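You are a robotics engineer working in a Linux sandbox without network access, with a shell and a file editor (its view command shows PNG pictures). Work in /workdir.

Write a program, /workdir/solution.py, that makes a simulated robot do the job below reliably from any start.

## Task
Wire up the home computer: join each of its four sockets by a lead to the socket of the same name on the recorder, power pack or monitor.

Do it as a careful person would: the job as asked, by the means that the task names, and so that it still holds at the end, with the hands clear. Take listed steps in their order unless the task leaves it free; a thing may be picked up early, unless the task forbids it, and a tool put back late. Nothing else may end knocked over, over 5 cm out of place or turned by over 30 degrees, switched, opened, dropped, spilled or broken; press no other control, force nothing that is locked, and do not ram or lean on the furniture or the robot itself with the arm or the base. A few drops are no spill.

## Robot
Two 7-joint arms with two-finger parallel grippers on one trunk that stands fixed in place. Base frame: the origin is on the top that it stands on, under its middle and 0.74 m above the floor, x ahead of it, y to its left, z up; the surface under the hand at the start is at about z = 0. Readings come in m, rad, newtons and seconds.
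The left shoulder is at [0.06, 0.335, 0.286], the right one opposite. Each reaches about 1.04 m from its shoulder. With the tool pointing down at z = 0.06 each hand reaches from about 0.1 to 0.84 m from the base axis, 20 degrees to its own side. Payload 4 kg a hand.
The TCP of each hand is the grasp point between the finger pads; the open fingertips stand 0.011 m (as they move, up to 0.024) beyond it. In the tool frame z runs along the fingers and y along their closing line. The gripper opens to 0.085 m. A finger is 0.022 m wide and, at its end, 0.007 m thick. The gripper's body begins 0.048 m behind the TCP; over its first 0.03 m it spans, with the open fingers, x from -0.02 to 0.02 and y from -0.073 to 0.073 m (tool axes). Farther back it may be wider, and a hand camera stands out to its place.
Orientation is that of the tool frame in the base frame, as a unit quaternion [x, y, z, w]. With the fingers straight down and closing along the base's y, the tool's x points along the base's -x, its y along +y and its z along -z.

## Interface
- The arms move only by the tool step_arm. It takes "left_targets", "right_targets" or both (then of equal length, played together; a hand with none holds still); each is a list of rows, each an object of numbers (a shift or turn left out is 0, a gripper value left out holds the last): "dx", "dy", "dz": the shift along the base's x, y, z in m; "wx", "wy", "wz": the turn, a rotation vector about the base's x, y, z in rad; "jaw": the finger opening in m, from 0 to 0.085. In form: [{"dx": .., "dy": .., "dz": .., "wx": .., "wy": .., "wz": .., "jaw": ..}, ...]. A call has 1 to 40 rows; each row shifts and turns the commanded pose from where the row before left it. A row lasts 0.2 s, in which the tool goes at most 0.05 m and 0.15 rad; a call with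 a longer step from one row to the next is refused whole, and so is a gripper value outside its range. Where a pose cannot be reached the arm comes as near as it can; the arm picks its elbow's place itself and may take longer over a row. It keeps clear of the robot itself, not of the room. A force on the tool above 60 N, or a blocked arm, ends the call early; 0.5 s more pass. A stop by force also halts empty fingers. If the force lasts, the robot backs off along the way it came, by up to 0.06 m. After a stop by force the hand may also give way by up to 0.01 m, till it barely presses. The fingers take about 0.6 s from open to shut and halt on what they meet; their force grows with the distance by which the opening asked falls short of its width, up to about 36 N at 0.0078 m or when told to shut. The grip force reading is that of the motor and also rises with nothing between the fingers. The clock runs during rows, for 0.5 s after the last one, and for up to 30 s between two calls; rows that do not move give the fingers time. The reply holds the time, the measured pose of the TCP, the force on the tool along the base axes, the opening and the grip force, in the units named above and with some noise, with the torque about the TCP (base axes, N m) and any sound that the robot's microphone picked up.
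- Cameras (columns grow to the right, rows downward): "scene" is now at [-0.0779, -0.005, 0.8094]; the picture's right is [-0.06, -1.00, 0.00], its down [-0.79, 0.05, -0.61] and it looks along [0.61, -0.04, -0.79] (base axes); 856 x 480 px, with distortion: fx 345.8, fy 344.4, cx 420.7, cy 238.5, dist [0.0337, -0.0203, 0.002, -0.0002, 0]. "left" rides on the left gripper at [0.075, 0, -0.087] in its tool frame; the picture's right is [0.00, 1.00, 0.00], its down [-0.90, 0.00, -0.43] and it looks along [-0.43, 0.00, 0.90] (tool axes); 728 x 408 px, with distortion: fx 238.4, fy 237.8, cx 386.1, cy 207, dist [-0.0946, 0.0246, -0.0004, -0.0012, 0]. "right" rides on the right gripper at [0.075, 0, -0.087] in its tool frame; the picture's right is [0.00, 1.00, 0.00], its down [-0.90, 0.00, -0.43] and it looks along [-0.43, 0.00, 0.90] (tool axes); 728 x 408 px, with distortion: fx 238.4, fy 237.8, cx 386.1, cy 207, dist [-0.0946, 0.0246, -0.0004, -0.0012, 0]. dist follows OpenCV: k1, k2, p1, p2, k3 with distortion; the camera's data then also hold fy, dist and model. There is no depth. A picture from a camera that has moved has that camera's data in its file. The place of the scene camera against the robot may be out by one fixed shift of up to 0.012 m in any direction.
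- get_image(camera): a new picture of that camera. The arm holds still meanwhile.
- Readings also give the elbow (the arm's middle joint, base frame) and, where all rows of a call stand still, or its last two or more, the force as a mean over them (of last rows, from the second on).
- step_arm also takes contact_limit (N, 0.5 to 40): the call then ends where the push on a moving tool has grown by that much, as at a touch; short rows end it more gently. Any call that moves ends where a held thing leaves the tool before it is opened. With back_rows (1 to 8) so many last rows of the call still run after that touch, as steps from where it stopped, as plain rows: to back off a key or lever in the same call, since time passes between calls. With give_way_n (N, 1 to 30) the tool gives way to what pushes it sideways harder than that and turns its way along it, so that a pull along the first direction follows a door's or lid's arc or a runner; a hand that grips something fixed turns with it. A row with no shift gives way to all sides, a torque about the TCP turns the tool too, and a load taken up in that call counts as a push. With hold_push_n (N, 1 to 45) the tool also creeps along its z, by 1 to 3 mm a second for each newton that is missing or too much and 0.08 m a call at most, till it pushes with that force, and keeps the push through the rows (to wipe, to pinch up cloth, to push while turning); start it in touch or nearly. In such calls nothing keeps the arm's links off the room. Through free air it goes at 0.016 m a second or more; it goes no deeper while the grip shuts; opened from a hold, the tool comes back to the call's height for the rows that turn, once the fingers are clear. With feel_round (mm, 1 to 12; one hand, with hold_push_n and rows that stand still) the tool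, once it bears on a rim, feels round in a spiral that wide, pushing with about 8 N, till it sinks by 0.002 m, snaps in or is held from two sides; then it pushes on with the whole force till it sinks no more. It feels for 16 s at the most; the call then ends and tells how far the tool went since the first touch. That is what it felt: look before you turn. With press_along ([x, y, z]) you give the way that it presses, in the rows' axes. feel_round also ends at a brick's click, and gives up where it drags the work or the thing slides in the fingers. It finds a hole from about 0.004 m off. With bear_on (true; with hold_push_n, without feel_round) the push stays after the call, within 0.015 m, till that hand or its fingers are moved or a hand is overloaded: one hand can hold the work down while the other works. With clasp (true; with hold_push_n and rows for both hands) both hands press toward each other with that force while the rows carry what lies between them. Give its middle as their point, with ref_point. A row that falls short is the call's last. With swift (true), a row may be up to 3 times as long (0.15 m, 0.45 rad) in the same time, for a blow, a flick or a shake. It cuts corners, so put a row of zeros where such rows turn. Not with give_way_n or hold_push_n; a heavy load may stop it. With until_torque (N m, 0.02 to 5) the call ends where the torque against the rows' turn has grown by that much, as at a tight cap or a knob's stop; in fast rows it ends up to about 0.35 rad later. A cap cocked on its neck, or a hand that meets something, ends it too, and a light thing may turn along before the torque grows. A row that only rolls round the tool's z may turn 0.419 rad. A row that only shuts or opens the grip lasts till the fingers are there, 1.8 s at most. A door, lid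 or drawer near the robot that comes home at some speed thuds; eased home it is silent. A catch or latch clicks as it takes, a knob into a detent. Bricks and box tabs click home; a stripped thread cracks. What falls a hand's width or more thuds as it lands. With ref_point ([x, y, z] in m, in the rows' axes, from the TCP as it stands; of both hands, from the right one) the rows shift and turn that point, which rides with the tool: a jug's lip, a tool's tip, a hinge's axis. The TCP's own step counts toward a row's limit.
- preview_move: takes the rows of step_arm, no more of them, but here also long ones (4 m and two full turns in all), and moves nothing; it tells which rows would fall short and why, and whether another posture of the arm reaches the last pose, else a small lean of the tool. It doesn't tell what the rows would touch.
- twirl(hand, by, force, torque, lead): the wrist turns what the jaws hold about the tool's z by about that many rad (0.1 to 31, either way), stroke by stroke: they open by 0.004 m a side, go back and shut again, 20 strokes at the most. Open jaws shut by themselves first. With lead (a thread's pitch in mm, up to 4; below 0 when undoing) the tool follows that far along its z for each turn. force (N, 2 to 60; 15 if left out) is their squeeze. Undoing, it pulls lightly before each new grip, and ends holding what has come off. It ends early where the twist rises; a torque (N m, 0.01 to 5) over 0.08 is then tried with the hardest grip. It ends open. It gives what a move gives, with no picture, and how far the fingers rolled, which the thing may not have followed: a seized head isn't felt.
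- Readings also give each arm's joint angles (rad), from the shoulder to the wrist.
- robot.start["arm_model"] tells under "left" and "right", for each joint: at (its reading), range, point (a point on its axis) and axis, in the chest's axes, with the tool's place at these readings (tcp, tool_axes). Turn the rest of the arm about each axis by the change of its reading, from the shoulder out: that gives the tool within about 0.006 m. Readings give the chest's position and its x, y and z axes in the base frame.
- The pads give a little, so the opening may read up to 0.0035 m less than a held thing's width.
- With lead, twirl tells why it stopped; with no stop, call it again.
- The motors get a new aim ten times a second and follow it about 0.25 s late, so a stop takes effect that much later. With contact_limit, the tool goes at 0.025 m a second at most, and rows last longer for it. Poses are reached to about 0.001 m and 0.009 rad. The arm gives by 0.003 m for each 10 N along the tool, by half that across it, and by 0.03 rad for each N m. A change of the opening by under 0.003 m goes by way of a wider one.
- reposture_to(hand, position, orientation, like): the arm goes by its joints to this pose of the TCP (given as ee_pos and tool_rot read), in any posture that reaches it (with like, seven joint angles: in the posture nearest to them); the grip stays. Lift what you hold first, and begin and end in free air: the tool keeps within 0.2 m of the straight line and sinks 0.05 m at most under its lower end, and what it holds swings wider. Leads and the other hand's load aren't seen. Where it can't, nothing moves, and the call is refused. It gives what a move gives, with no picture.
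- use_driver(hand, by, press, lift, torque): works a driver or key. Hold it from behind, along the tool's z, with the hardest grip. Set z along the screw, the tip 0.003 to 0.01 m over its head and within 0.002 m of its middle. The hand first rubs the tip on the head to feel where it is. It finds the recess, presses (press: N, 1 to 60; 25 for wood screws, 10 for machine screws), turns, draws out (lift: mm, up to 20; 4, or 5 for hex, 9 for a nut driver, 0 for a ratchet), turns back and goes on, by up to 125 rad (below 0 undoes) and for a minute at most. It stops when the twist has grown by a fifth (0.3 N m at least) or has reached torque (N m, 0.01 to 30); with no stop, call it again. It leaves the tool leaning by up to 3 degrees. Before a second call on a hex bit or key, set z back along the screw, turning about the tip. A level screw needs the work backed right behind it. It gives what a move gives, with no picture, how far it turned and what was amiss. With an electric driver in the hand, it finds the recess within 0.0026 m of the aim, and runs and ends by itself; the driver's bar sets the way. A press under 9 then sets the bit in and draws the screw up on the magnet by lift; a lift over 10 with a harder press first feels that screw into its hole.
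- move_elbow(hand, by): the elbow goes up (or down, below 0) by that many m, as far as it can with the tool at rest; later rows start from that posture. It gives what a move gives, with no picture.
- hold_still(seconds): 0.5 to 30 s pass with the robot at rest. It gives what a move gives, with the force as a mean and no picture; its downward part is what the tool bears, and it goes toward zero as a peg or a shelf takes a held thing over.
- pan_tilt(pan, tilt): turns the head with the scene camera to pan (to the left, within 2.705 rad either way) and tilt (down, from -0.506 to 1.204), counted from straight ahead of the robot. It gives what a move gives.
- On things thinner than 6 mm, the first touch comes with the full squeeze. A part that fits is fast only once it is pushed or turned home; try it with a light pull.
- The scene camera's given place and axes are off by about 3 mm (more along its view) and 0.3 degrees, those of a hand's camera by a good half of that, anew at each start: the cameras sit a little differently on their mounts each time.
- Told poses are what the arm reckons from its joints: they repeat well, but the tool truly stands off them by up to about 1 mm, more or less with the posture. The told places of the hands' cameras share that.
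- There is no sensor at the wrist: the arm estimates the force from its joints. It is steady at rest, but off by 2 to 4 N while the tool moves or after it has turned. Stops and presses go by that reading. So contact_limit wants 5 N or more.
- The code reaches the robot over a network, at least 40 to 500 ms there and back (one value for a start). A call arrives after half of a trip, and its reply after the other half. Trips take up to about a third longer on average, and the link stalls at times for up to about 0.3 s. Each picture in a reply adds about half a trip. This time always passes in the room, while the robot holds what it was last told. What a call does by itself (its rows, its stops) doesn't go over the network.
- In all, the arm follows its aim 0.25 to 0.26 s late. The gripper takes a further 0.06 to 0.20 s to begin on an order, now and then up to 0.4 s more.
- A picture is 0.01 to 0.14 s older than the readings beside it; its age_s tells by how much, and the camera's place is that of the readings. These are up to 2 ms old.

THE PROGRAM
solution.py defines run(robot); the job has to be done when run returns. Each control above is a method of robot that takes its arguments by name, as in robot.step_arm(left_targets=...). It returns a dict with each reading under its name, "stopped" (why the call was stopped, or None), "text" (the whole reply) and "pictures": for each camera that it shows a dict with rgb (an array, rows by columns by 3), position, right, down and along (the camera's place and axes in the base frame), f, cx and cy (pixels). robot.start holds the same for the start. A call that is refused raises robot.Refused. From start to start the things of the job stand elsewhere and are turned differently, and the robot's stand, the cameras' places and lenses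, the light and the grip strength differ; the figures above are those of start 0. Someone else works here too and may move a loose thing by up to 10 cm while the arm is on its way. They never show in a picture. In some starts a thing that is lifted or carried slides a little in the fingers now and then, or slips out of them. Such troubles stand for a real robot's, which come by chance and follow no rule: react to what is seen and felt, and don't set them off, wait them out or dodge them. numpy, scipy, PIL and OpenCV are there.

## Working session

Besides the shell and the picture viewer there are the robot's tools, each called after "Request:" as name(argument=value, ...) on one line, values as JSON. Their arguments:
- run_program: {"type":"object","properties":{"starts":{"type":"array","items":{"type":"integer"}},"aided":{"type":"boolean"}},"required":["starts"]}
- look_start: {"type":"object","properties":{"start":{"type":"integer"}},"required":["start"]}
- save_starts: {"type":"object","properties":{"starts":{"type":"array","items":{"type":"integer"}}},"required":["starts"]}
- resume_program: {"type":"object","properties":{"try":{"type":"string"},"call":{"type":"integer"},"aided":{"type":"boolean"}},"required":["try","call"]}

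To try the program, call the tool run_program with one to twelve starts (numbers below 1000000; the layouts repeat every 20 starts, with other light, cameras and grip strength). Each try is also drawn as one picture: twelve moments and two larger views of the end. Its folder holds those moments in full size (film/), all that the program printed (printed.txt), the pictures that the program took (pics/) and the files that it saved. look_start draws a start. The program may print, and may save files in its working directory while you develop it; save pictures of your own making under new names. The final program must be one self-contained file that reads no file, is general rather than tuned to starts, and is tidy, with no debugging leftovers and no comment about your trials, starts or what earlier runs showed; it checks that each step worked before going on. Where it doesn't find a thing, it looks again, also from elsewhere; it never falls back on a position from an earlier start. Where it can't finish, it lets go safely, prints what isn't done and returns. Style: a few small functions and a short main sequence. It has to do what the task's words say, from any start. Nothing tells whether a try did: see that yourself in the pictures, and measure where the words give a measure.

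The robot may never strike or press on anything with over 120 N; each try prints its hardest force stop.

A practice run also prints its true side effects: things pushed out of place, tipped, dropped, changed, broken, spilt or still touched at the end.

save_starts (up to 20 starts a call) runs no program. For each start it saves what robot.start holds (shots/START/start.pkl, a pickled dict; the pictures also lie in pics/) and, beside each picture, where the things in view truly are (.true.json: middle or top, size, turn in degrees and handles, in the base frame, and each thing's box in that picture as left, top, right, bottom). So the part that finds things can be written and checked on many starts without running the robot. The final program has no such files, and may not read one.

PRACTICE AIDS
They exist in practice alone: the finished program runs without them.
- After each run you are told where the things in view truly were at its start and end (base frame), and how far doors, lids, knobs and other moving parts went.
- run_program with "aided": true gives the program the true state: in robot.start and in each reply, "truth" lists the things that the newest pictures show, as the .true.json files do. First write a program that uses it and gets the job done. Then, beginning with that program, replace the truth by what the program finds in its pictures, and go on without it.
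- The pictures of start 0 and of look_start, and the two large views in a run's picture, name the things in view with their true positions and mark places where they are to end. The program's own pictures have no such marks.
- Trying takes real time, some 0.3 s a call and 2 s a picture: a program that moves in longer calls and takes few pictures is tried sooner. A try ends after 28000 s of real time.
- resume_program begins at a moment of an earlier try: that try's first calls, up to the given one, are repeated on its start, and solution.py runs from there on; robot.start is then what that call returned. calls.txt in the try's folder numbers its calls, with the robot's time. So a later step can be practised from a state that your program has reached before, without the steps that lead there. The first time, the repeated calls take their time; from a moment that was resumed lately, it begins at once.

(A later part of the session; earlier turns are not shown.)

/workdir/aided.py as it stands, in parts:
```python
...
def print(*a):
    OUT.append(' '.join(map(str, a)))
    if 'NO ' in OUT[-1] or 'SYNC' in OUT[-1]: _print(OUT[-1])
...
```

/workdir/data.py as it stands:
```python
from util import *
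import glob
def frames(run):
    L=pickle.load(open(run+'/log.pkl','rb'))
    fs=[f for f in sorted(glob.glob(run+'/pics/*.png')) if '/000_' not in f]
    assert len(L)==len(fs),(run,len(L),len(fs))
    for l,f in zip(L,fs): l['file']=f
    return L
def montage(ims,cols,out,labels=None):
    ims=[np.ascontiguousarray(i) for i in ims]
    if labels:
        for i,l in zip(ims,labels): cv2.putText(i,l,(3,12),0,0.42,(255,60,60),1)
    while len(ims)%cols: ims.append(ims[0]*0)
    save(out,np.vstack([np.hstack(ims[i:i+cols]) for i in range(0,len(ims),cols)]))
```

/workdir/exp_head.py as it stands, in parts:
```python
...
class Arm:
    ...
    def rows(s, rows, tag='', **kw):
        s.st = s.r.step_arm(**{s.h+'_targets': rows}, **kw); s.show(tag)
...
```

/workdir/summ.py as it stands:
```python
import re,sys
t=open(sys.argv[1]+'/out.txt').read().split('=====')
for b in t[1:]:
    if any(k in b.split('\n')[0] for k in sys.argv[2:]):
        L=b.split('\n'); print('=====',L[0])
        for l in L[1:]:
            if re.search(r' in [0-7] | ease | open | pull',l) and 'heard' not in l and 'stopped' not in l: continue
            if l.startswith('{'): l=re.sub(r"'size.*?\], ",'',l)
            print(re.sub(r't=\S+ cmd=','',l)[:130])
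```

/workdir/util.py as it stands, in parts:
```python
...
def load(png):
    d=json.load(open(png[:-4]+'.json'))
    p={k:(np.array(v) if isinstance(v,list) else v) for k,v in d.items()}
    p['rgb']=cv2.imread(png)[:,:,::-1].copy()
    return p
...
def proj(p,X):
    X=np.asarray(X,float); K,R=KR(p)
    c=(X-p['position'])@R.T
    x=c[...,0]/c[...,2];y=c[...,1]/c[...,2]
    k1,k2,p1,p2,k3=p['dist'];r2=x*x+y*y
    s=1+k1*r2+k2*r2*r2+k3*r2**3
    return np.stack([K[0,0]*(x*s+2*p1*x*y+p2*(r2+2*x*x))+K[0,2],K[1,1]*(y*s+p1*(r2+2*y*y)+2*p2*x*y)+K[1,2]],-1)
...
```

View /workdir/tmp/a.png

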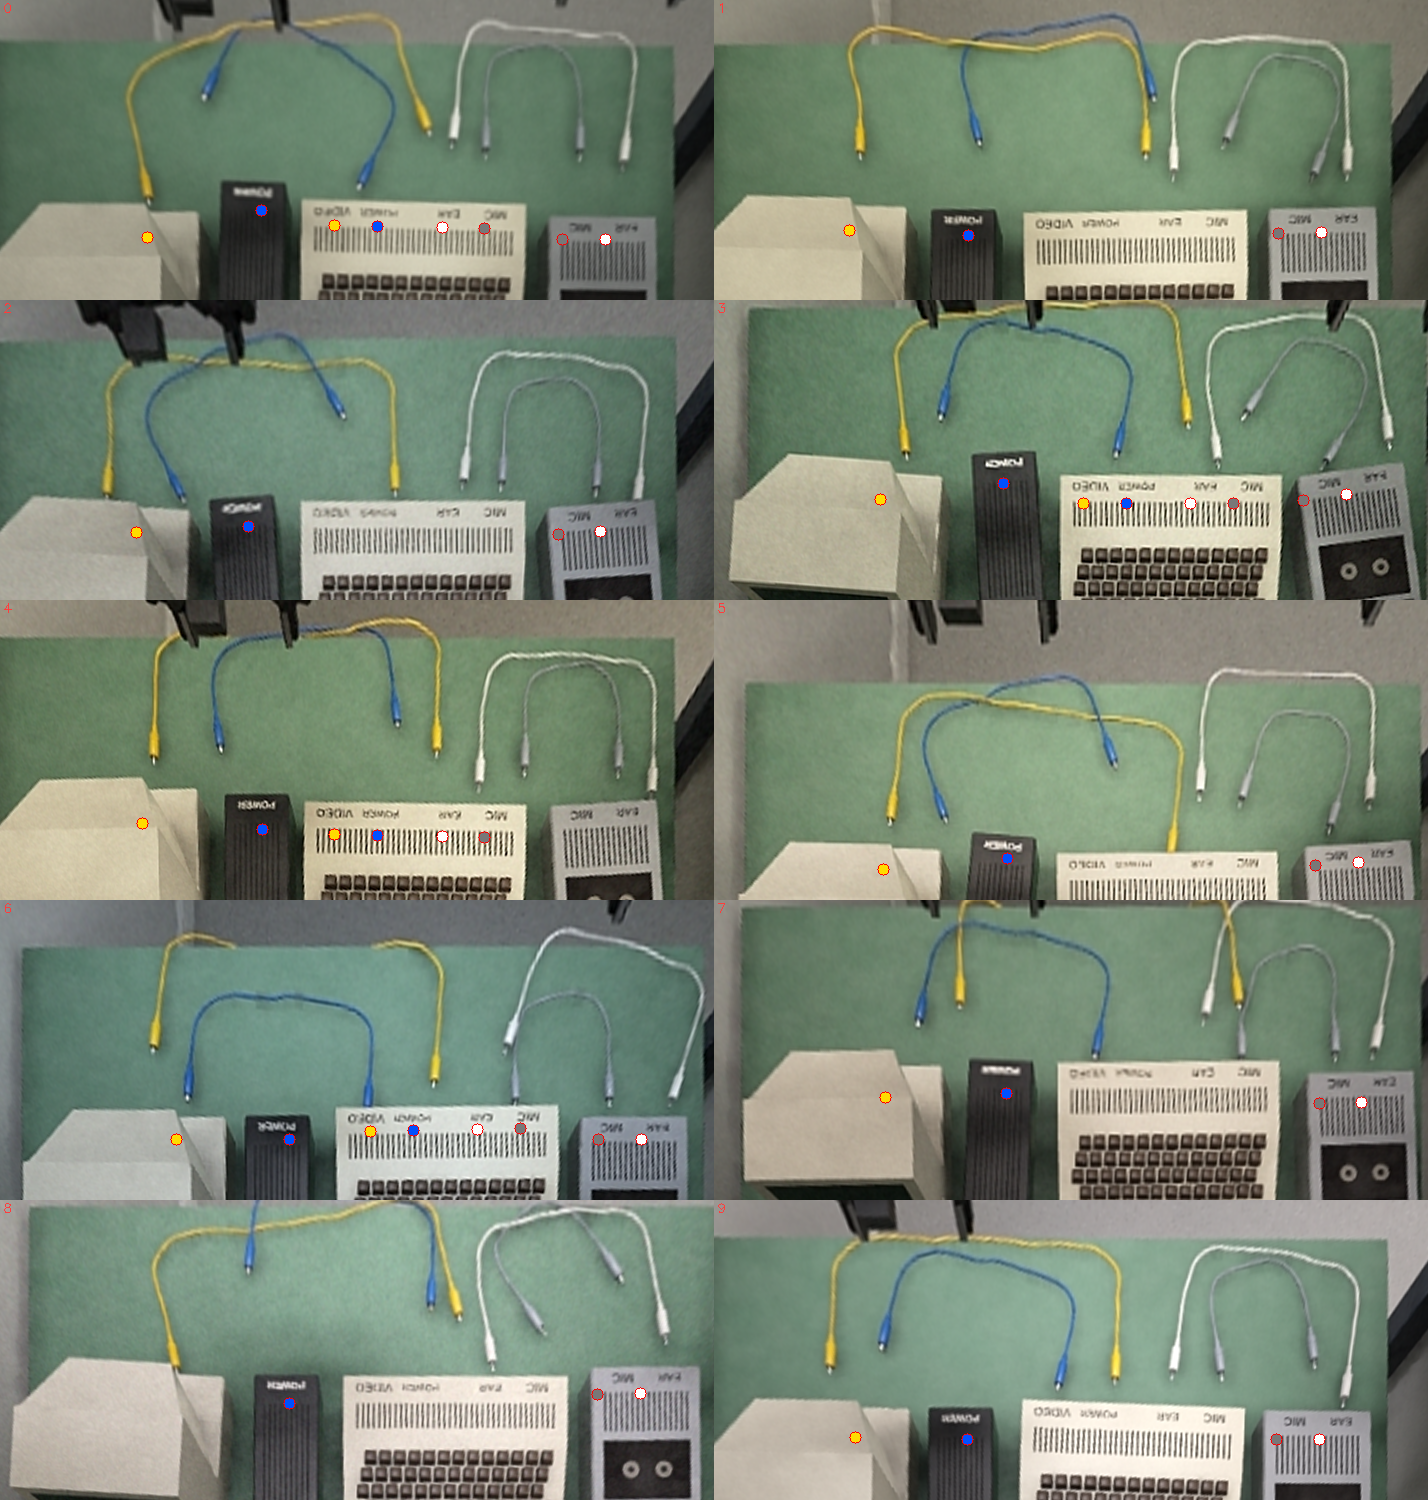

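View /workdir/tmp/b.png

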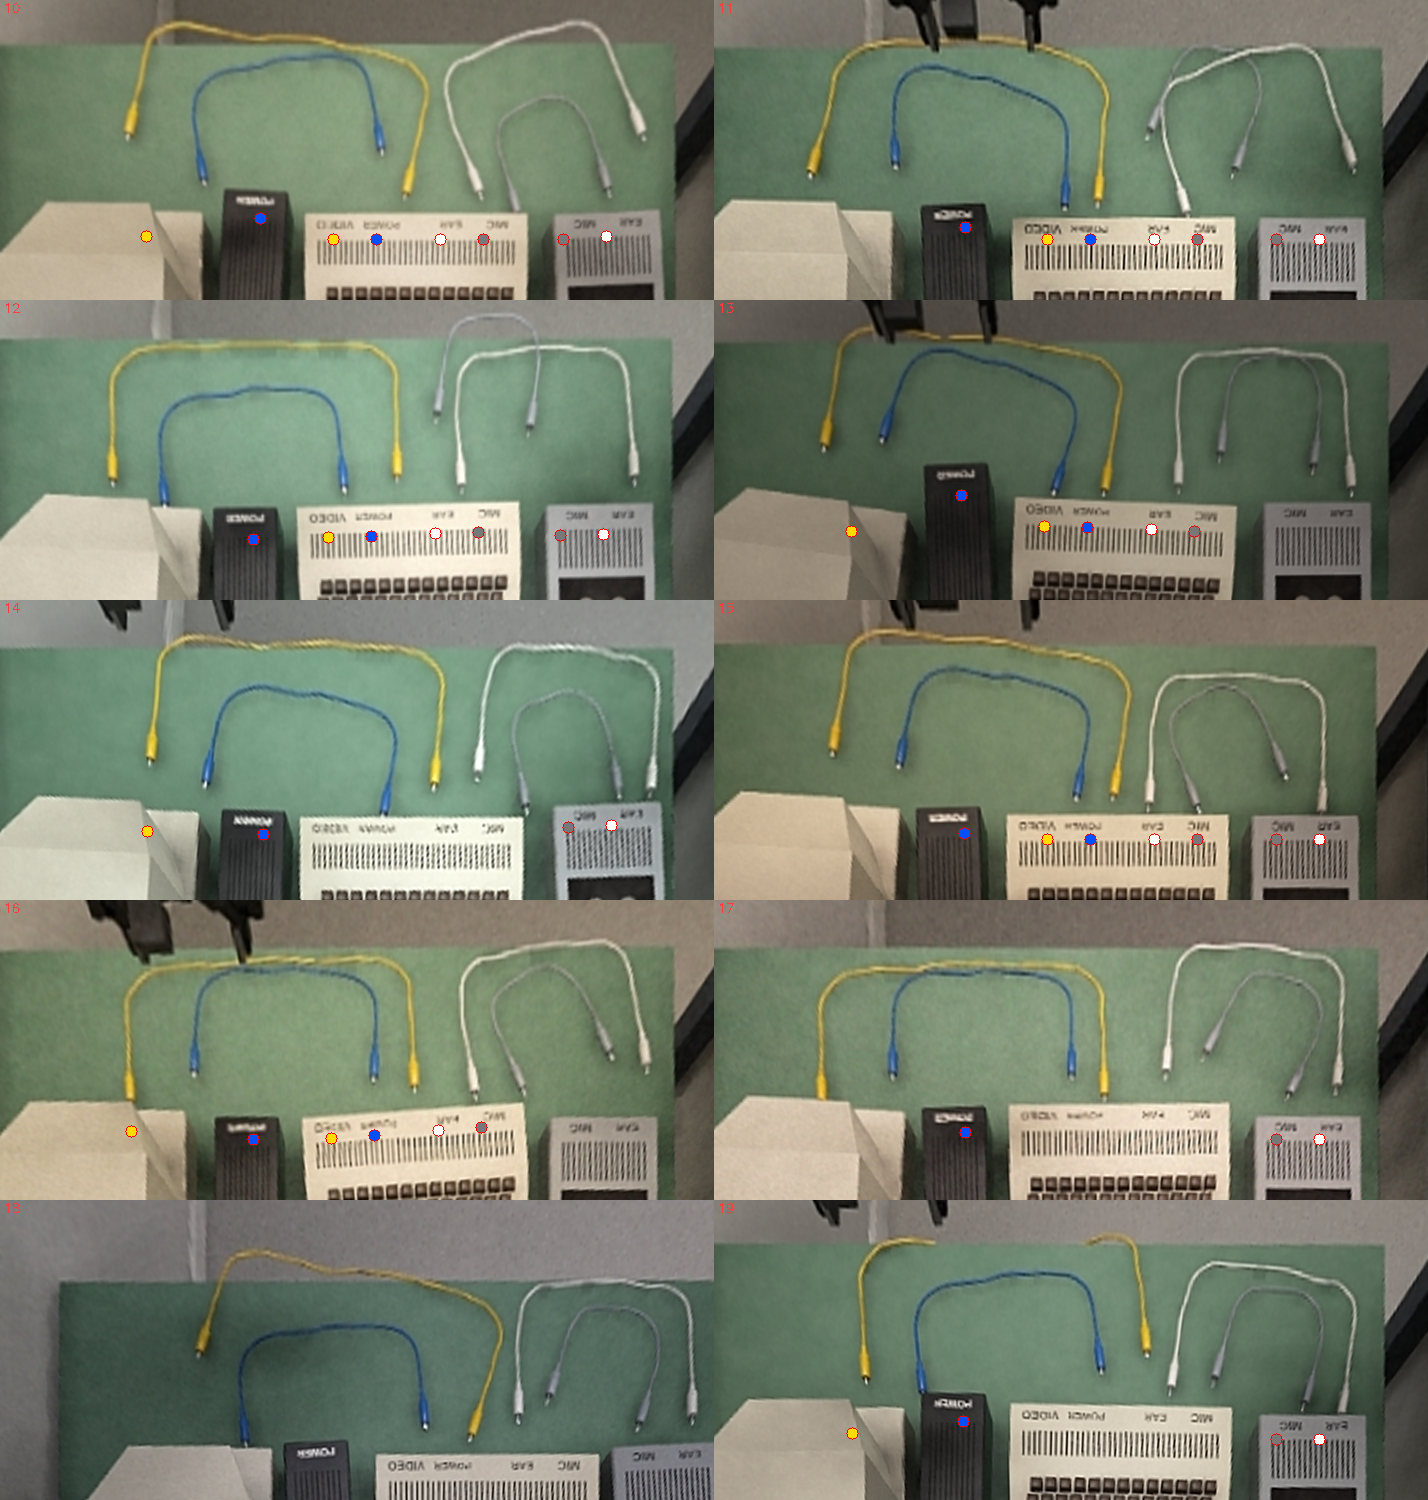

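```bash
cd /workdir; cat > tmp/prof.py <<'EOF'
import re,glob,numpy as np
for r in sorted(glob.glob('runs/007*')):
    txt=open(r+'/out.txt').read()
    for b in txt.split('=====')[1:]:
        L=b.split('\n'); name=L[0].split('[')[0]
        e=[]
        for l in L:
            m=re.match(r'[lr] (near|in \d|pull) .*err=\[(.*?)\] F=\[(.*?)\]',l)
            if m:
                v=[float(x) for x in m.group(2).split()]
                e.append(f"{v[0]:.1f}"+('*' if 'snap' in l else ''))
        print(r[-7:],name,' '.join(e))
EOF
python tmp/prof.py | head -60; python summ.py runs/007_start8 "MIC 1" | cut -c1-220
```

```text
_start1  MIC 0  0.8 0.5 0.9 2.1 2.0 4.1 5.8 4.8* -1.7
_start1  MIC 1  0.5 0.1 0.8 1.8 2.1 3.7 4.3 3.7 3.8 5.5 5.6* -1.6
_start1  EAR 0  1.3 1.1 1.6 3.2 3.1 5.1 7.1 5.8* -1.7
_start1  EAR 1  0.5 1.3 2.2 2.4 3.9 5.8 6.9 5.8* -1.5
_start1  POWER 1  1.3 1.9 3.3 5.0 6.6 7.0 7.8* -1.6
_start1  POWER 0  0.2 0.1 1.6 3.3 5.0 4.9 5.8* -1.6
_start1  VIDEO 1  1.1 1.4 2.8 4.2 6.4 8.5 6.7* -1.7
_start1  VIDEO 0  0.9 1.7 2.9 4.3 6.2 5.8* -1.6
start10  MIC 0  1.0 1.1 1.8 2.0 3.5 5.3 5.0 5.4* -1.6
start10  MIC 1  1.8 1.6 2.1 3.7 4.0 5.7 7.7 6.4* -1.3
start10  EAR 0  17.1 18.7 18.6 16.0 17.6 19.1 21.8 24.1 26.1 27.2 29.4 10.0
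start10  EAR 1  0.6 0.7 1.6 1.5 3.4 5.4 6.9 5.9* -1.6
start10  POWER 1  1.2 1.3 3.2 4.3 5.8 7.7 7.2* -1.6
start10  POWER 0  1.3 1.2 2.9 4.7 6.3 6.1 6.5* -1.6
start10  VIDEO 1  0.8 1.1 2.2 4.4 6.1 4.9* -1.6
start10  VIDEO 0  0.6 1.4 2.2 4.0 5.9 7.7 6.7* -1.5
start11  MIC 0  -0.6 -0.5 0.1 1.1 1.4 4.1 5.7 7.0 9.6 11.5 11.6* -1.5
start11  MIC 1  -0.4 -0.7 0.3 1.8 1.6 3.3 5.1 7.2 6.1* -1.6
start11  EAR 0  -3.2 -3.0 -2.7 -1.5 0.4 2.4 1.6* -1.9
start11  EAR 1  -5.7 -5.6 -6.0 -6.2 -6.1 -6.3 -6.2 -5.9 -3.3 -1.3 1.6 -1.9
start11  POWER 1  0.0 1.1 1.9 4.5 5.9 7.5 6.4* -1.6
start11  POWER 0  0.6 0.8 2.2 3.4 5.5 5.2 5.9* -1.7
start11  VIDEO 1  3.6 4.0 4.6 5.5 7.2 9.1 11.3 13.9 16.6 19.4 21.4 -0.3
start11  VIDEO 0  1.6 2.9 4.0 5.4 7.7 6.7* -1.4
start12  MIC 0  1.1 1.3 3.1 5.6 1.9 3.9 5.2 6.3 5.1* -1.6
start12  MIC 1  0.9 1.9 2.4 1.9 4.1 5.9 5.0 5.2 6.2* -1.5
start12  EAR 0  1.5 1.9 2.8 3.3 4.1 6.3 7.8 7.0* -1.5
start12  EAR 1  1.5 2.1 3.2 3.1 4.7 6.9 6.8 7.8* -1.4
start12  POWER 1  0.3 0.9 1.8 3.5 5.4 7.1 5.3* -1.6
start12  POWER 0  -0.2 -0.3 1.0 2.2 4.3 4.2 5.1* -1.7
start12  VIDEO 1  -0.7 0.1 1.6 2.4 4.0 6.2 5.3* -1.8
start12  VIDEO 0  0.1 0.7 0.9 2.4 4.4 6.0 5.3* -1.7
start13  MIC 0  0.5 0.7 0.7 1.7 1.8 3.6 5.4 5.0* -1.7
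start13  MIC 1  1.2 1.2 2.0 3.4 3.5 5.2 6.1 5.7* -1.5
start13  EAR 0  1.3 2.5 3.2 3.0 4.6 6.3 6.2* -1.7
start13  EAR 1  2.0 1.8 3.1 3.8 5.1 6.9 7.1 6.3* -1.8
start13  POWER 1  -0.2 0.6 1.8 3.4 5.2 5.0* -1.9
start13  POWER 0  0.2 0.4 1.5 3.5 4.9 5.5 4.6* -1.7
start13  VIDEO 1  2.0 0.8 1.8 4.5 7.2 8.6 4.1 6.4 8.0 10.0 9.2 1.0
start13  VIDEO 0  0.6 1.2 2.4 3.9 6.0 5.6* -1.8
start18  MIC 0  0.3 0.5 1.1 2.8 3.0 4.5 6.5 5.4* -1.6
start18  MIC 1  0.2 0.2 0.6 1.7 1.9 4.1 4.9 4.9 5.1* -1.6
start18  EAR 0  0.5 0.4 1.1 0.6 2.6 4.4 6.2 5.1* -1.7
start18  EAR 1  1.1 1.0 1.2 2.9 3.0 5.2 6.0 5.5* -1.4
start18  POWER 1  1.2 1.9 3.7 5.3 7.2 6.0* -1.3
start18  POWER 0  0.0 -0.4 1.1 2.7 4.5 4.7 5.7* -1.7
start18  VIDEO 1  1.1 1.7 3.6 4.5 6.2 5.4* -1.7
start18  VIDEO 0  0.1 0.5 1.1 2.3 4.2 6.1 5.0* -1.6
_start2  MIC 0  1.0 0.3 0.9 2.4 2.5 4.0 5.3 4.9* -1.8
_start2  MIC 1  1.0 1.3 1.5 2.5 2.8 4.6 4.8 4.8 5.1 6.1* -1.5
_start2  EAR 0  0.8 0.5 1.0 2.5 2.7 4.6 6.3 5.3* -1.6
_start2  EAR 1  -0.6 -0.6 0.3 1.8 1.6 3.2 5.2 4.3 5.5* -1.5
_start2  POWER 1  0.9 0.9 2.8 3.9 5.8 5.5* -1.8
_start2  POWER 0  1.0 1.5 3.0 4.3 6.2 6.2 6.5* -1.5
_start2  VIDEO 1  1.1 3.0 4.3 5.8 7.5 6.7 7.0* -1.6
_start2  VIDEO 0  2.1 3.0 4.0 5.6 7.4 6.7* -1.5
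_start5  MIC 0  0.3 0.8 2.1 2.4 2.1 4.1 5.7 5.0* -1.7
_start5  MIC 1  0.6 1.1 2.9 3.0 3.2 4.9 5.8 6.7 6.5* -2.3
_start5  EAR 0  0.7 1.2 2.1 2.2 3.3 5.3 6.9 5.8* -1.7
_start5  EAR 1  1.4 1.5 2.0 3.3 3.4 5.5 7.5 6.4 7.5* -1.3
=====  MIC 1 [ 0.4675 -0.3171  0.032 ] 1.0
r go      [ 0.5275 -0.316   0.1   ] err=[ 0.  -0.5  1. ] F=[-0.9, 3.5, 0.3] w=0.0852 []
r go      [ 0.6175 -0.3171  0.19  ] err=[ 0.2 -0.6  1.2] F=[-0.2, 2.0, -1.4] w=0.0852 []
r go      [ 0.6376 -0.3342  0.061 ] err=[0.3 0.5 1.9] F=[-1.2, 2.2, -2.2] w=0.0504 []
{'name': 'grey plug', 'centre': [0.637, -0.335, 0.006], 'yaw': 145.0, 'tilt': 90, 'foot_top_z': [0.0, 0.013]}
r go      [ 0.6376 -0.3342  0.046 ] err=[0.7 0.1 1.4] F=[0.5, 3.9, 0.0] w=0.0244 []
r go      [ 0.6376 -0.3342  0.025 ] err=[ 0.3 -0.   1.2] F=[-0.1, 3.2, 0.8] w=0.0244 []
r shut    [ 0.6376 -0.3342  0.025 ] err=[ 0.4 -0.2  1.3] F=[0.06, 3.64, 0.52] w=0.012 []
r carry   [ 0.5195 -0.3162  0.0523] err=[ 0.5 -0.5  1.5] F=[1.73, 3.97, 0.52] w=0.012 []
held [([0.469, -0.208, 0.032], 90.0, 90), ([0.52, -0.317, 0.033], 91.0, 90)]
r near    [ 0.4989 -0.316   0.0508] err=[ 1.4 -0.2  1.7] F=[2.1, 2.6, -0.1] w=0.012 []
r in 7    [ 0.4749 -0.3164  0.0508] err=[6.3 0.6 2.1] F=[9.7, 2.1, -2.3] w=0.0116 ['heard: snap']
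r go      [ 0.4862 -0.3162  0.0858] err=[1.4 0.  1.5] F=[1.6, 2.4, -1.5] w=0.0296 []
r go      [ 0.5275 -0.316   0.1   ] err=[2.  0.3 1.6] F=[-0.4, 1.2, -0.4] w=0.0852 []
seat error [array([-12.5, 108.8,   0. ]), array([-0.5,  0.8,  0. ])]
```

```bash
cd /workdir; cat > tmp/held.py <<'EOF'
import sys; sys.path.insert(0,'.')
from data import *
for r in sorted(glob.glob('runs/00[67]*')):
    L=frames(r); out=[]
    for l in L:
        if l['tag'].split()[0] in('gripped','before'):
            col=l['tag'].split()[1]; R=Rot.from_quat(l['rot']); 
            P=[t for t in l['truth'] if t['name']==col+' plug']
            if not P: out.append('   none   '); continue
            t=min(P,key=lambda t:np.linalg.norm(np.array(t['centre'])-l['tcp']))
            q=R.inv().apply(np.array(t['centre'])-l['tcp'])*1000
            yaw=np.degrees(R.as_euler('ZYX')[0])
            out.append(f"({q[0]:.0f},{q[1]:.0f},{q[2]:.0f},y{t['yaw']-90-yaw:.0f},t{t['tilt']})")
    print(r[5:],' '.join(out[0::2])); print(' '*len(r[5:]),' '.join(out[1::2]))
EOF
python tmp/held.py
```

```text
006_start0 (-2,-0,21,y-0,t90) (-1,-0,21,y-0,t90) (-2,-0,21,y-0,t90) (-3,-1,21,y-0,t90) (1,1,20,y0,t90) (1,0,20,y-0,t91) (1,0,21,y-0,t90) (-0,1,21,y-0,t91)
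           (-2,-1,20,y0,t90) (-1,-0,20,y-0,t90) (-2,0,21,y-0,t90) (-3,-0,21,y0,t90) (2,0,21,y0,t90) (0,1,20,y-0,t91) (1,1,21,y-0,t90) (1,0,21,y-0,t91)
006_start3 (-1,0,18,y0,t90) (-1,-0,19,y-0,t90) (-1,0,20,y0,t90) (-1,-0,20,y0,t90) (11,0,18,y0,t90) (11,-0,18,y-0,t90) (2,-0,20,y1,t90) (12,0,18,y0,t90)
           (-2,1,19,y0,t91) (-1,1,19,y0,t90) (-1,0,20,y0,t90) (-0,0,20,y0,t90) (11,-0,18,y-0,t90) (11,-0,18,y0,t90) (3,1,20,y0,t90) (12,0,17,y0,t90)
006_start7 (-1,-0,19,y0,t90) (-1,-0,20,y0,t90) (-1,-0,20,y-0,t90) (-1,0,20,y-0,t90) (22,-1,18,y2,t90) (21,-1,18,y3,t90) (3,-0,20,y-0,t90) (23,-0,17,y1,t92)
           (-0,-0,19,y-0,t90) (-1,-0,19,y0,t90) (-0,-0,19,y0,t90) (-0,0,19,y0,t90) (22,0,18,y2,t90) (21,-0,19,y3,t90) (3,0,20,y-0,t90) (23,-1,17,y1,t91)
007_start1 (-2,0,20,y0,t90) (-1,1,20,y-1,t90) (-2,0,20,y-0,t90) (-2,0,21,y0,t90) (1,0,21,y-0,t90) (1,-0,20,y-0,t90) (1,-0,20,y-0,t90) (0,0,20,y0,t90)
           (-2,0,19,y0,t90) (-1,-0,19,y0,t90) (-1,-0,20,y0,t90) (-1,1,21,y0,t90) (1,-0,21,y-0,t90) (1,-1,19,y-0,t91) (-0,0,20,y-0,t90) (0,0,19,y0,t90)
007_start10 (-1,0,20,y0,t90) (-1,1,20,y-0,t90) (-3,-1,22,y-1,t91) (-2,-0,20,y0,t90) (0,-1,20,y0,t90) (0,-0,20,y0,t91) (0,-1,20,y-0,t91) (1,0,21,y-0,t90)
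            (-2,0,19,y-0,t90) (-2,1,20,y-0,t90) (-3,-1,21,y-1,t90) (-2,0,20,y0,t90) (0,-1,19,y0,t90) (1,-0,20,y-0,t90) (-1,0,20,y0,t90) (1,0,21,y-1,t90)
007_start11 (-1,-1,21,y1,t87) (-0,-2,20,y-0,t90) (-4,-1,21,y0,t91) (-12,4,29,y-3,t90) (1,-0,19,y-0,t90) (1,0,20,y0,t90) (1,-1,21,y0,t90) (-0,-0,21,y0,t90)
            (0,-1,21,y1,t87) (0,-1,20,y0,t90) (-4,-1,21,y1,t91) (38,71,40,y25,t90) (2,-1,19,y0,t90) (1,-1,19,y0,t90) (0,-1,21,y0,t90) (-0,-0,21,y0,t90)
007_start12 (-2,0,19,y-0,t91) (-2,0,20,y0,t90) (-2,-0,20,y0,t90) (-3,0,21,y0,t90) (1,-0,20,y-0,t90) (2,-0,20,y-0,t90) (1,-0,20,y0,t90) (1,-1,21,y-0,t91)
            (-2,-0,19,y0,t91) (-2,-0,20,y-0,t90) (-2,0,20,y-0,t90) (-3,-0,21,y-0,t90) (1,0,20,y0,t90) (1,-1,20,y0,t90) (2,-1,21,y0,t90) (1,-0,21,y0,t91)
007_start13 (-1,-1,20,y-0,t90) (-2,-0,20,y0,t90) (-2,0,20,y-0,t91) (-3,-1,21,y-0,t90) (1,-0,19,y0,t90) (0,-1,20,y0,t90) (0,1,22,y-1,t89) (-0,-1,20,y0,t90)
            (-0,-0,20,y0,t90) (-2,-0,21,y1,t90) (-2,0,20,y-0,t91) (-3,0,21,y-0,t90) (1,-0,19,y-0,t90) (1,1,20,y0,t90) (0,1,23,y-1,t86) (-0,0,20,y-0,t90)
007_start18 (-2,-0,20,y-0,t90) (-0,0,20,y0,t90) (-1,-0,21,y-0,t90) (-2,-0,21,y-0,t90) (-0,0,21,y-0,t90) (1,0,20,y-0,t90) (-1,-0,21,y-0,t90) (2,-1,20,y-0,t90)
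            (-2,0,20,y0,t90) (-0,-0,20,y-0,t90) (-1,-1,21,y-0,t90) (-1,0,21,y0,t90) (-0,-0,21,y-0,t90) (1,-1,19,y0,t90) (-0,0,21,y0,t90) (2,-0,20,y0,t90)
007_start2 (-1,-0,20,y-0,t91) (-1,0,21,y0,t90) (-1,0,22,y0,t90) (-1,-0,22,y0,t90) (1,0,18,y0,t88) (1,0,20,y0,t90) (-0,-0,20,y-0,t90) (-0,-1,21,y0,t90)
           (-1,0,19,y0,t91) (-1,-0,21,y-0,t90) (-1,-0,22,y0,t90) (-1,-0,21,y0,t90) (0,-1,19,y0,t88) (0,-0,20,y0,t90) (-0,-0,20,y-0,t90) (-0,0,20,y-0,t90)
007_start5 (-1,-1,20,y0,t90) (-2,-0,20,y0,t90) (-2,-0,20,y-0,t90) (-2,-0,20,y0,t90) (-1,-1,20,y-0,t88) (-0,0,19,y0,t90) (-0,-1,21,y0,t90) (0,1,19,y-0,t90)
           (-1,-1,20,y-0,t90) (-1,-1,20,y-0,t90) (-2,-0,21,y-0,t90) (-2,-1,20,y0,t90) (-2,-1,20,y-0,t88) (-1,1,19,y0,t91) (-1,-0,21,y0,t90) (-0,1,20,y-0,t90)
007_start6 (-0,-0,19,y-0,t91) (-1,-0,20,y-0,t90) (-2,0,20,y0,t90) (-1,-1,20,y-0,t90) (-26,-39,106,y-1,t90) (1,0,19,y0,t90) (1,-0,19,y-0,t90) (-0,-0,19,y-0,t90)
           (0,-0,19,y-0,t91) (-0,-0,19,y-0,t90) (-1,-0,19,y0,t89) (-0,-0,20,y-0,t90) (0,-60,128,y-4,t90) (1,1,19,y0,t91) (1,-0,19,y-1,t90) (0,-0,19,y0,t90)
007_start8 (-2,1,21,y0,t90) (-1,1,20,y-0,t90) (-2,0,20,y0,t90) (-2,1,21,y0,t90) (0,1,22,y-0,t90) (1,-0,20,y0,t90) (-0,0,21,y0,t90) (-1,-1,20,y0,t90)
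           (-2,0,21,y0,t90) (0,0,21,y-0,t90) (-2,1,21,y-0,t90) (-2,1,20,y0,t90) (-0,1,21,y0,t90) (1,0,19,y-0,t90) (1,1,21,y-0,t90) (-0,-0,20,y-0,t90)
```

```bash
cd /workdir; cat > tmp/colstat.py <<'EOF'
import sys; sys.path.insert(0,'.')
from data import *
def axis(a): return np.array([np.cos(a),np.sin(a),0])
S={}
for r in sorted(glob.glob('runs/00[67]*')):
    L=frames(r); rows={}
    for l in L:
        if l['tag'].split()[0] not in('plugs','hover'): continue
        p=load(l['file']); im=p['rgb'].astype(np.float32)+4
        lg=np.log(im); ch=np.dstack([lg[...,0]-lg[...,1],lg[...,2]-lg[...,1]])
        g=(ch.max(2)<-0.12)&(im[...,1]>40)
        tab=np.median(ch[g],0); 
        w=g.astype(np.float32); loc=cv2.GaussianBlur(lg[...,1]*w,(0,0),9)/(cv2.GaussianBlur(w,(0,0),9)+1e-6)
        rows.setdefault('tab',[]).append([*tab,np.median(im[g][:,1]),g.mean()])
        for t in l['truth']:
            if 'plug' in t['name'] and t['centre'][2]<0.01:
                u=axis(np.radians(t['yaw']-90)); c=np.array(t['centre'])
                X=np.array([c+a*u+b*np.cross([0,0,1],u) for a in np.linspace(-.008,.008,9) for b in(-.002,0,.002)])
                uv=proj(p,X).round().astype(int)
                if uv.min()<0 or uv[:,0].max()>=728 or uv[:,1].max()>=240: continue
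                rows.setdefault(t['name'],[]).append([*(np.median(ch[uv[:,1],uv[:,0]],0)-tab),np.median((lg[...,1]-loc)[uv[:,1],uv[:,0]]),0])
    print(r[5:])
    for k,v in sorted(rows.items()):
        v=np.array(v); print('  ',k.ljust(12),np.percentile(v,[3,50,97],axis=0).T.round(2).tolist()[:4 if k=='tab' else 3])
EOF
python tmp/colstat.py
```

```text
006_start0
   blue plug    [[-0.5, -0.32, -0.2], [0.61, 0.65, 0.68], [-0.38, -0.1, 0.18]]
   grey plug    [[0.18, 0.2, 0.2], [0.19, 0.2, 0.21], [0.15, 0.31, 0.48]]
   tab          [[-0.26, -0.25, -0.24], [-0.2, -0.17, -0.15], [103.57, 121.5, 137.0], [0.37, 0.48, 0.68]]
   white plug   [[0.24, 0.25, 0.25], [0.12, 0.14, 0.16], [0.59, 0.68, 0.85]]
   yellow plug  [[0.38, 0.43, 0.46], [-1.3, -0.98, -0.83], [0.11, 0.5, 0.7]]
006_start3
   blue plug    [[-0.29, -0.23, -0.15], [0.56, 0.6, 0.64], [-0.07, -0.03, 0.16]]
   grey plug    [[0.19, 0.19, 0.19], [0.19, 0.2, 0.2], [0.27, 0.37, 0.61]]
   tab          [[-0.21, -0.19, -0.19], [-0.25, -0.24, -0.21], [115.0, 125.0, 154.94], [0.38, 0.5, 0.69]]
   white plug   [[0.23, 0.23, 0.24], [0.13, 0.15, 0.17], [0.5, 0.62, 0.89]]
   yellow plug  [[0.34, 0.37, 0.44], [-1.06, -0.92, -0.67], [0.39, 0.45, 0.68]]
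006_start7
   blue plug    [[-0.4, -0.27, -0.11], [0.52, 0.61, 0.65], [-0.25, -0.06, 0.15]]
   grey plug    [[0.16, 0.19, 0.19], [0.18, 0.19, 0.2], [0.13, 0.3, 0.52]]
   tab          [[-0.22, -0.22, -0.18], [-0.19, -0.16, -0.16], [118.04, 135.0, 150.96], [0.38, 0.51, 0.72]]
   white plug   [[0.19, 0.22, 0.23], [0.09, 0.13, 0.15], [0.29, 0.57, 0.93]]
   yellow plug  [[0.35, 0.38, 0.43], [-1.27, -0.99, -0.83], [0.33, 0.46, 0.7]]
007_start1
   blue plug    [[-0.37, -0.24, -0.12], [0.51, 0.58, 0.63], [-0.35, -0.07, 0.01]]
   grey plug    [[0.15, 0.18, 0.18], [0.17, 0.19, 0.2], [-0.0, 0.19, 0.37]]
   tab          [[-0.23, -0.19, -0.19], [-0.23, -0.23, -0.22], [121.12, 136.5, 154.47], [0.37, 0.49, 0.69]]
   white plug   [[0.21, 0.22, 0.23], [0.12, 0.16, 0.19], [0.37, 0.54, 0.74]]
   yellow plug  [[0.29, 0.37, 0.43], [-1.39, -0.93, -0.54], [0.14, 0.42, 0.64]]
007_start10
   blue plug    [[-0.28, -0.22, -0.15], [0.55, 0.59, 0.61], [-0.17, -0.07, 0.12]]
   grey plug    [[0.17, 0.18, 0.19], [0.19, 0.2, 0.21], [0.18, 0.33, 0.54]]
   tab          [[-0.25, -0.21, -0.17], [-0.24, -0.22, -0.19], [128.02, 142.0, 153.45], [0.37, 0.49, 0.7]]
   white plug   [[0.2, 0.21, 0.22], [0.13, 0.17, 0.19], [0.38, 0.61, 0.8]]
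   yellow plug  [[0.29, 0.32, 0.42], [-1.08, -0.81, -0.62], [0.31, 0.46, 0.75]]
007_start11
   blue plug    [[-0.54, -0.36, -0.23], [0.59, 0.65, 0.68], [-0.71, -0.18, -0.02]]
   grey plug    [[0.18, 0.19, 0.2], [0.19, 0.2, 0.2], [0.12, 0.35, 0.55]]
   tab          [[-0.24, -0.22, -0.2], [-0.21, -0.2, -0.19], [114.06, 131.5, 144.0], [0.37, 0.51, 0.64]]
   white plug   [[0.2, 0.23, 0.24], [0.09, 0.14, 0.15], [0.34, 0.62, 0.93]]
   yellow plug  [[0.16, 0.4, 0.46], [-1.46, -1.15, 0.1], [0.0, 0.4, 0.7]]
007_start12
   blue plug    [[-0.36, -0.23, -0.17], [0.53, 0.58, 0.67], [-0.18, -0.08, 0.37]]
   grey plug    [[0.19, 0.19, 0.22], [0.18, 0.18, 0.21], [0.26, 0.38, 3.93]]
   tab          [[-0.32, -0.26, -0.21], [-0.14, -0.14, -0.13], [90.53, 131.0, 155.47], [0.03, 0.23, 0.56]]
   white plug   [[0.24, 0.24, 0.27], [0.12, 0.12, 0.14], [0.44, 0.55, 1.35]]
   yellow plug  [[0.33, 0.38, 0.47], [-1.1, -0.82, -0.66], [0.35, 0.5, 0.8]]
007_start13
   blue plug    [[-0.51, -0.3, -0.23], [0.62, 0.64, 0.7], [-0.38, -0.07, 0.13]]
   grey plug    [[0.18, 0.19, 0.2], [0.19, 0.2, 0.21], [0.14, 0.23, 0.39]]
   tab          [[-0.17, -0.17, -0.16], [-0.24, -0.23, -0.22], [99.57, 112.0, 123.47], [0.34, 0.46, 0.63]]
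   white plug   [[0.22, 0.23, 0.24], [0.11, 0.14, 0.17], [0.47, 0.57, 0.71]]
   yellow plug  [[0.35, 0.41, 0.45], [-1.23, -1.04, -0.8], [0.29, 0.49, 0.64]]
007_start18
   blue plug    [[-0.4, -0.26, -0.21], [0.64, 0.66, 0.71], [-0.2, 4.64, 4.74]]
   grey plug    [[0.12, 0.13, 0.22], [0.22, 0.28, 0.29], [0.36, 4.8, 4.99]]
   tab          [[-0.27, -0.17, -0.15], [-0.16, -0.14, -0.13], [51.53, 88.5, 107.21], [0.0, 0.0, 0.36]]
   white plug   [[0.16, 0.18, 0.29], [0.16, 0.21, 0.22], [0.83, 5.05, 5.26]]
   yellow plug  [[0.31, 0.34, 0.48], [-1.19, -0.94, -0.79], [0.43, 0.62, 0.85]]
007_start2
   blue plug    [[-0.36, -0.21, -0.1], [0.52, 0.58, 0.66], [-0.18, -0.04, 0.11]]
   grey plug    [[0.17, 0.19, 0.19], [0.18, 0.2, 0.2], [0.09, 0.27, 0.49]]
   tab          [[-0.26, -0.25, -0.24], [-0.15, -0.15, -0.15], [118.53, 133.5, 150.45], [0.36, 0.47, 0.63]]
   white plug   [[0.23, 0.23, 0.24], [0.12, 0.14, 0.14], [0.49, 0.64, 0.78]]
   yellow plug  [[0.34, 0.39, 0.45], [-1.15, -1.03, -0.91], [0.36, 0.47, 0.67]]
007_start5
   blue plug    [[-0.32, -0.2, -0.14], [0.5, 0.55, 0.62], [-0.19, -0.06, 0.05]]
   grey plug    [[0.17, 0.18, 0.18], [0.18, 0.19, 0.2], [0.2, 0.26, 0.47]]
   tab          [[-0.22, -0.22, -0.2], [-0.21, -0.2, -0.2], [133.04, 147.5, 162.47], [0.34, 0.49, 0.7]]
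   white plug   [[0.2, 0.21, 0.23], [0.11, 0.15, 0.18], [0.45, 0.55, 0.8]]
   yellow plug  [[0.28, 0.32, 0.43], [-1.14, -0.9, -0.59], [0.38, 0.44, 0.67]]
007_start6
   blue plug    [[-0.35, -0.31, -0.18], [0.57, 0.64, 0.68], [-0.21, -0.14, -0.04]]
   grey plug    [[0.2, 0.2, 0.21], [0.19, 0.2, 0.21], [0.23, 0.3, 0.54]]
   tab          [[-0.24, -0.22, -0.21], [-0.14, -0.13, -0.13], [103.51, 120.5, 132.96], [0.17, 0.26, 0.41]]
   white plug   [[0.24, 0.25, 0.26], [0.13, 0.14, 0.15], [0.5, 0.74, 0.92]]
   yellow plug  [[0.37, 0.42, 0.46], [-1.11, -0.96, -0.71], [0.39, 0.45, 0.68]]
007_start8
   blue plug    [[-0.27, -0.22, -0.14], [0.52, 0.58, 0.63], [-0.07, 0.14, 3.39]]
   grey plug    [[0.2, 0.2, 0.21], [0.2, 0.2, 0.21], [0.17, 0.26, 0.77]]
   tab          [[-0.27, -0.26, -0.26], [-0.14, -0.13, -0.12], [99.51, 122.0, 135.9], [0.05, 0.09, 0.23]]
   white plug   [[0.25, 0.25, 0.26], [0.13, 0.13, 0.14], [0.4, 0.77, 1.48]]
   yellow plug  [[0.34, 0.39, 0.45], [-1.11, -0.96, -0.63], [0.4, 0.56, 0.83]]
```

```bash
cd /workdir; cat > tmp/crop.py <<'EOF'
import sys; sys.path.insert(0,'.')
from data import *
ims=[];lab=[]
for r in ['007_start1','007_start13','007_start18','007_start8']:
    for l in frames('runs/'+r):
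        if l['tag'].startswith('before'):
            im=load(l['file'])['rgb'][185:365,356:416]
            ims.append(cv2.resize(im,None,fx=3,fy=2,interpolation=cv2.INTER_CUBIC)); lab.append(r[9:]+l['tag'][6:])
montage(ims,8,'tmp/a.png',lab)
EOF
python tmp/crop.py
```

```text
(no output)
```

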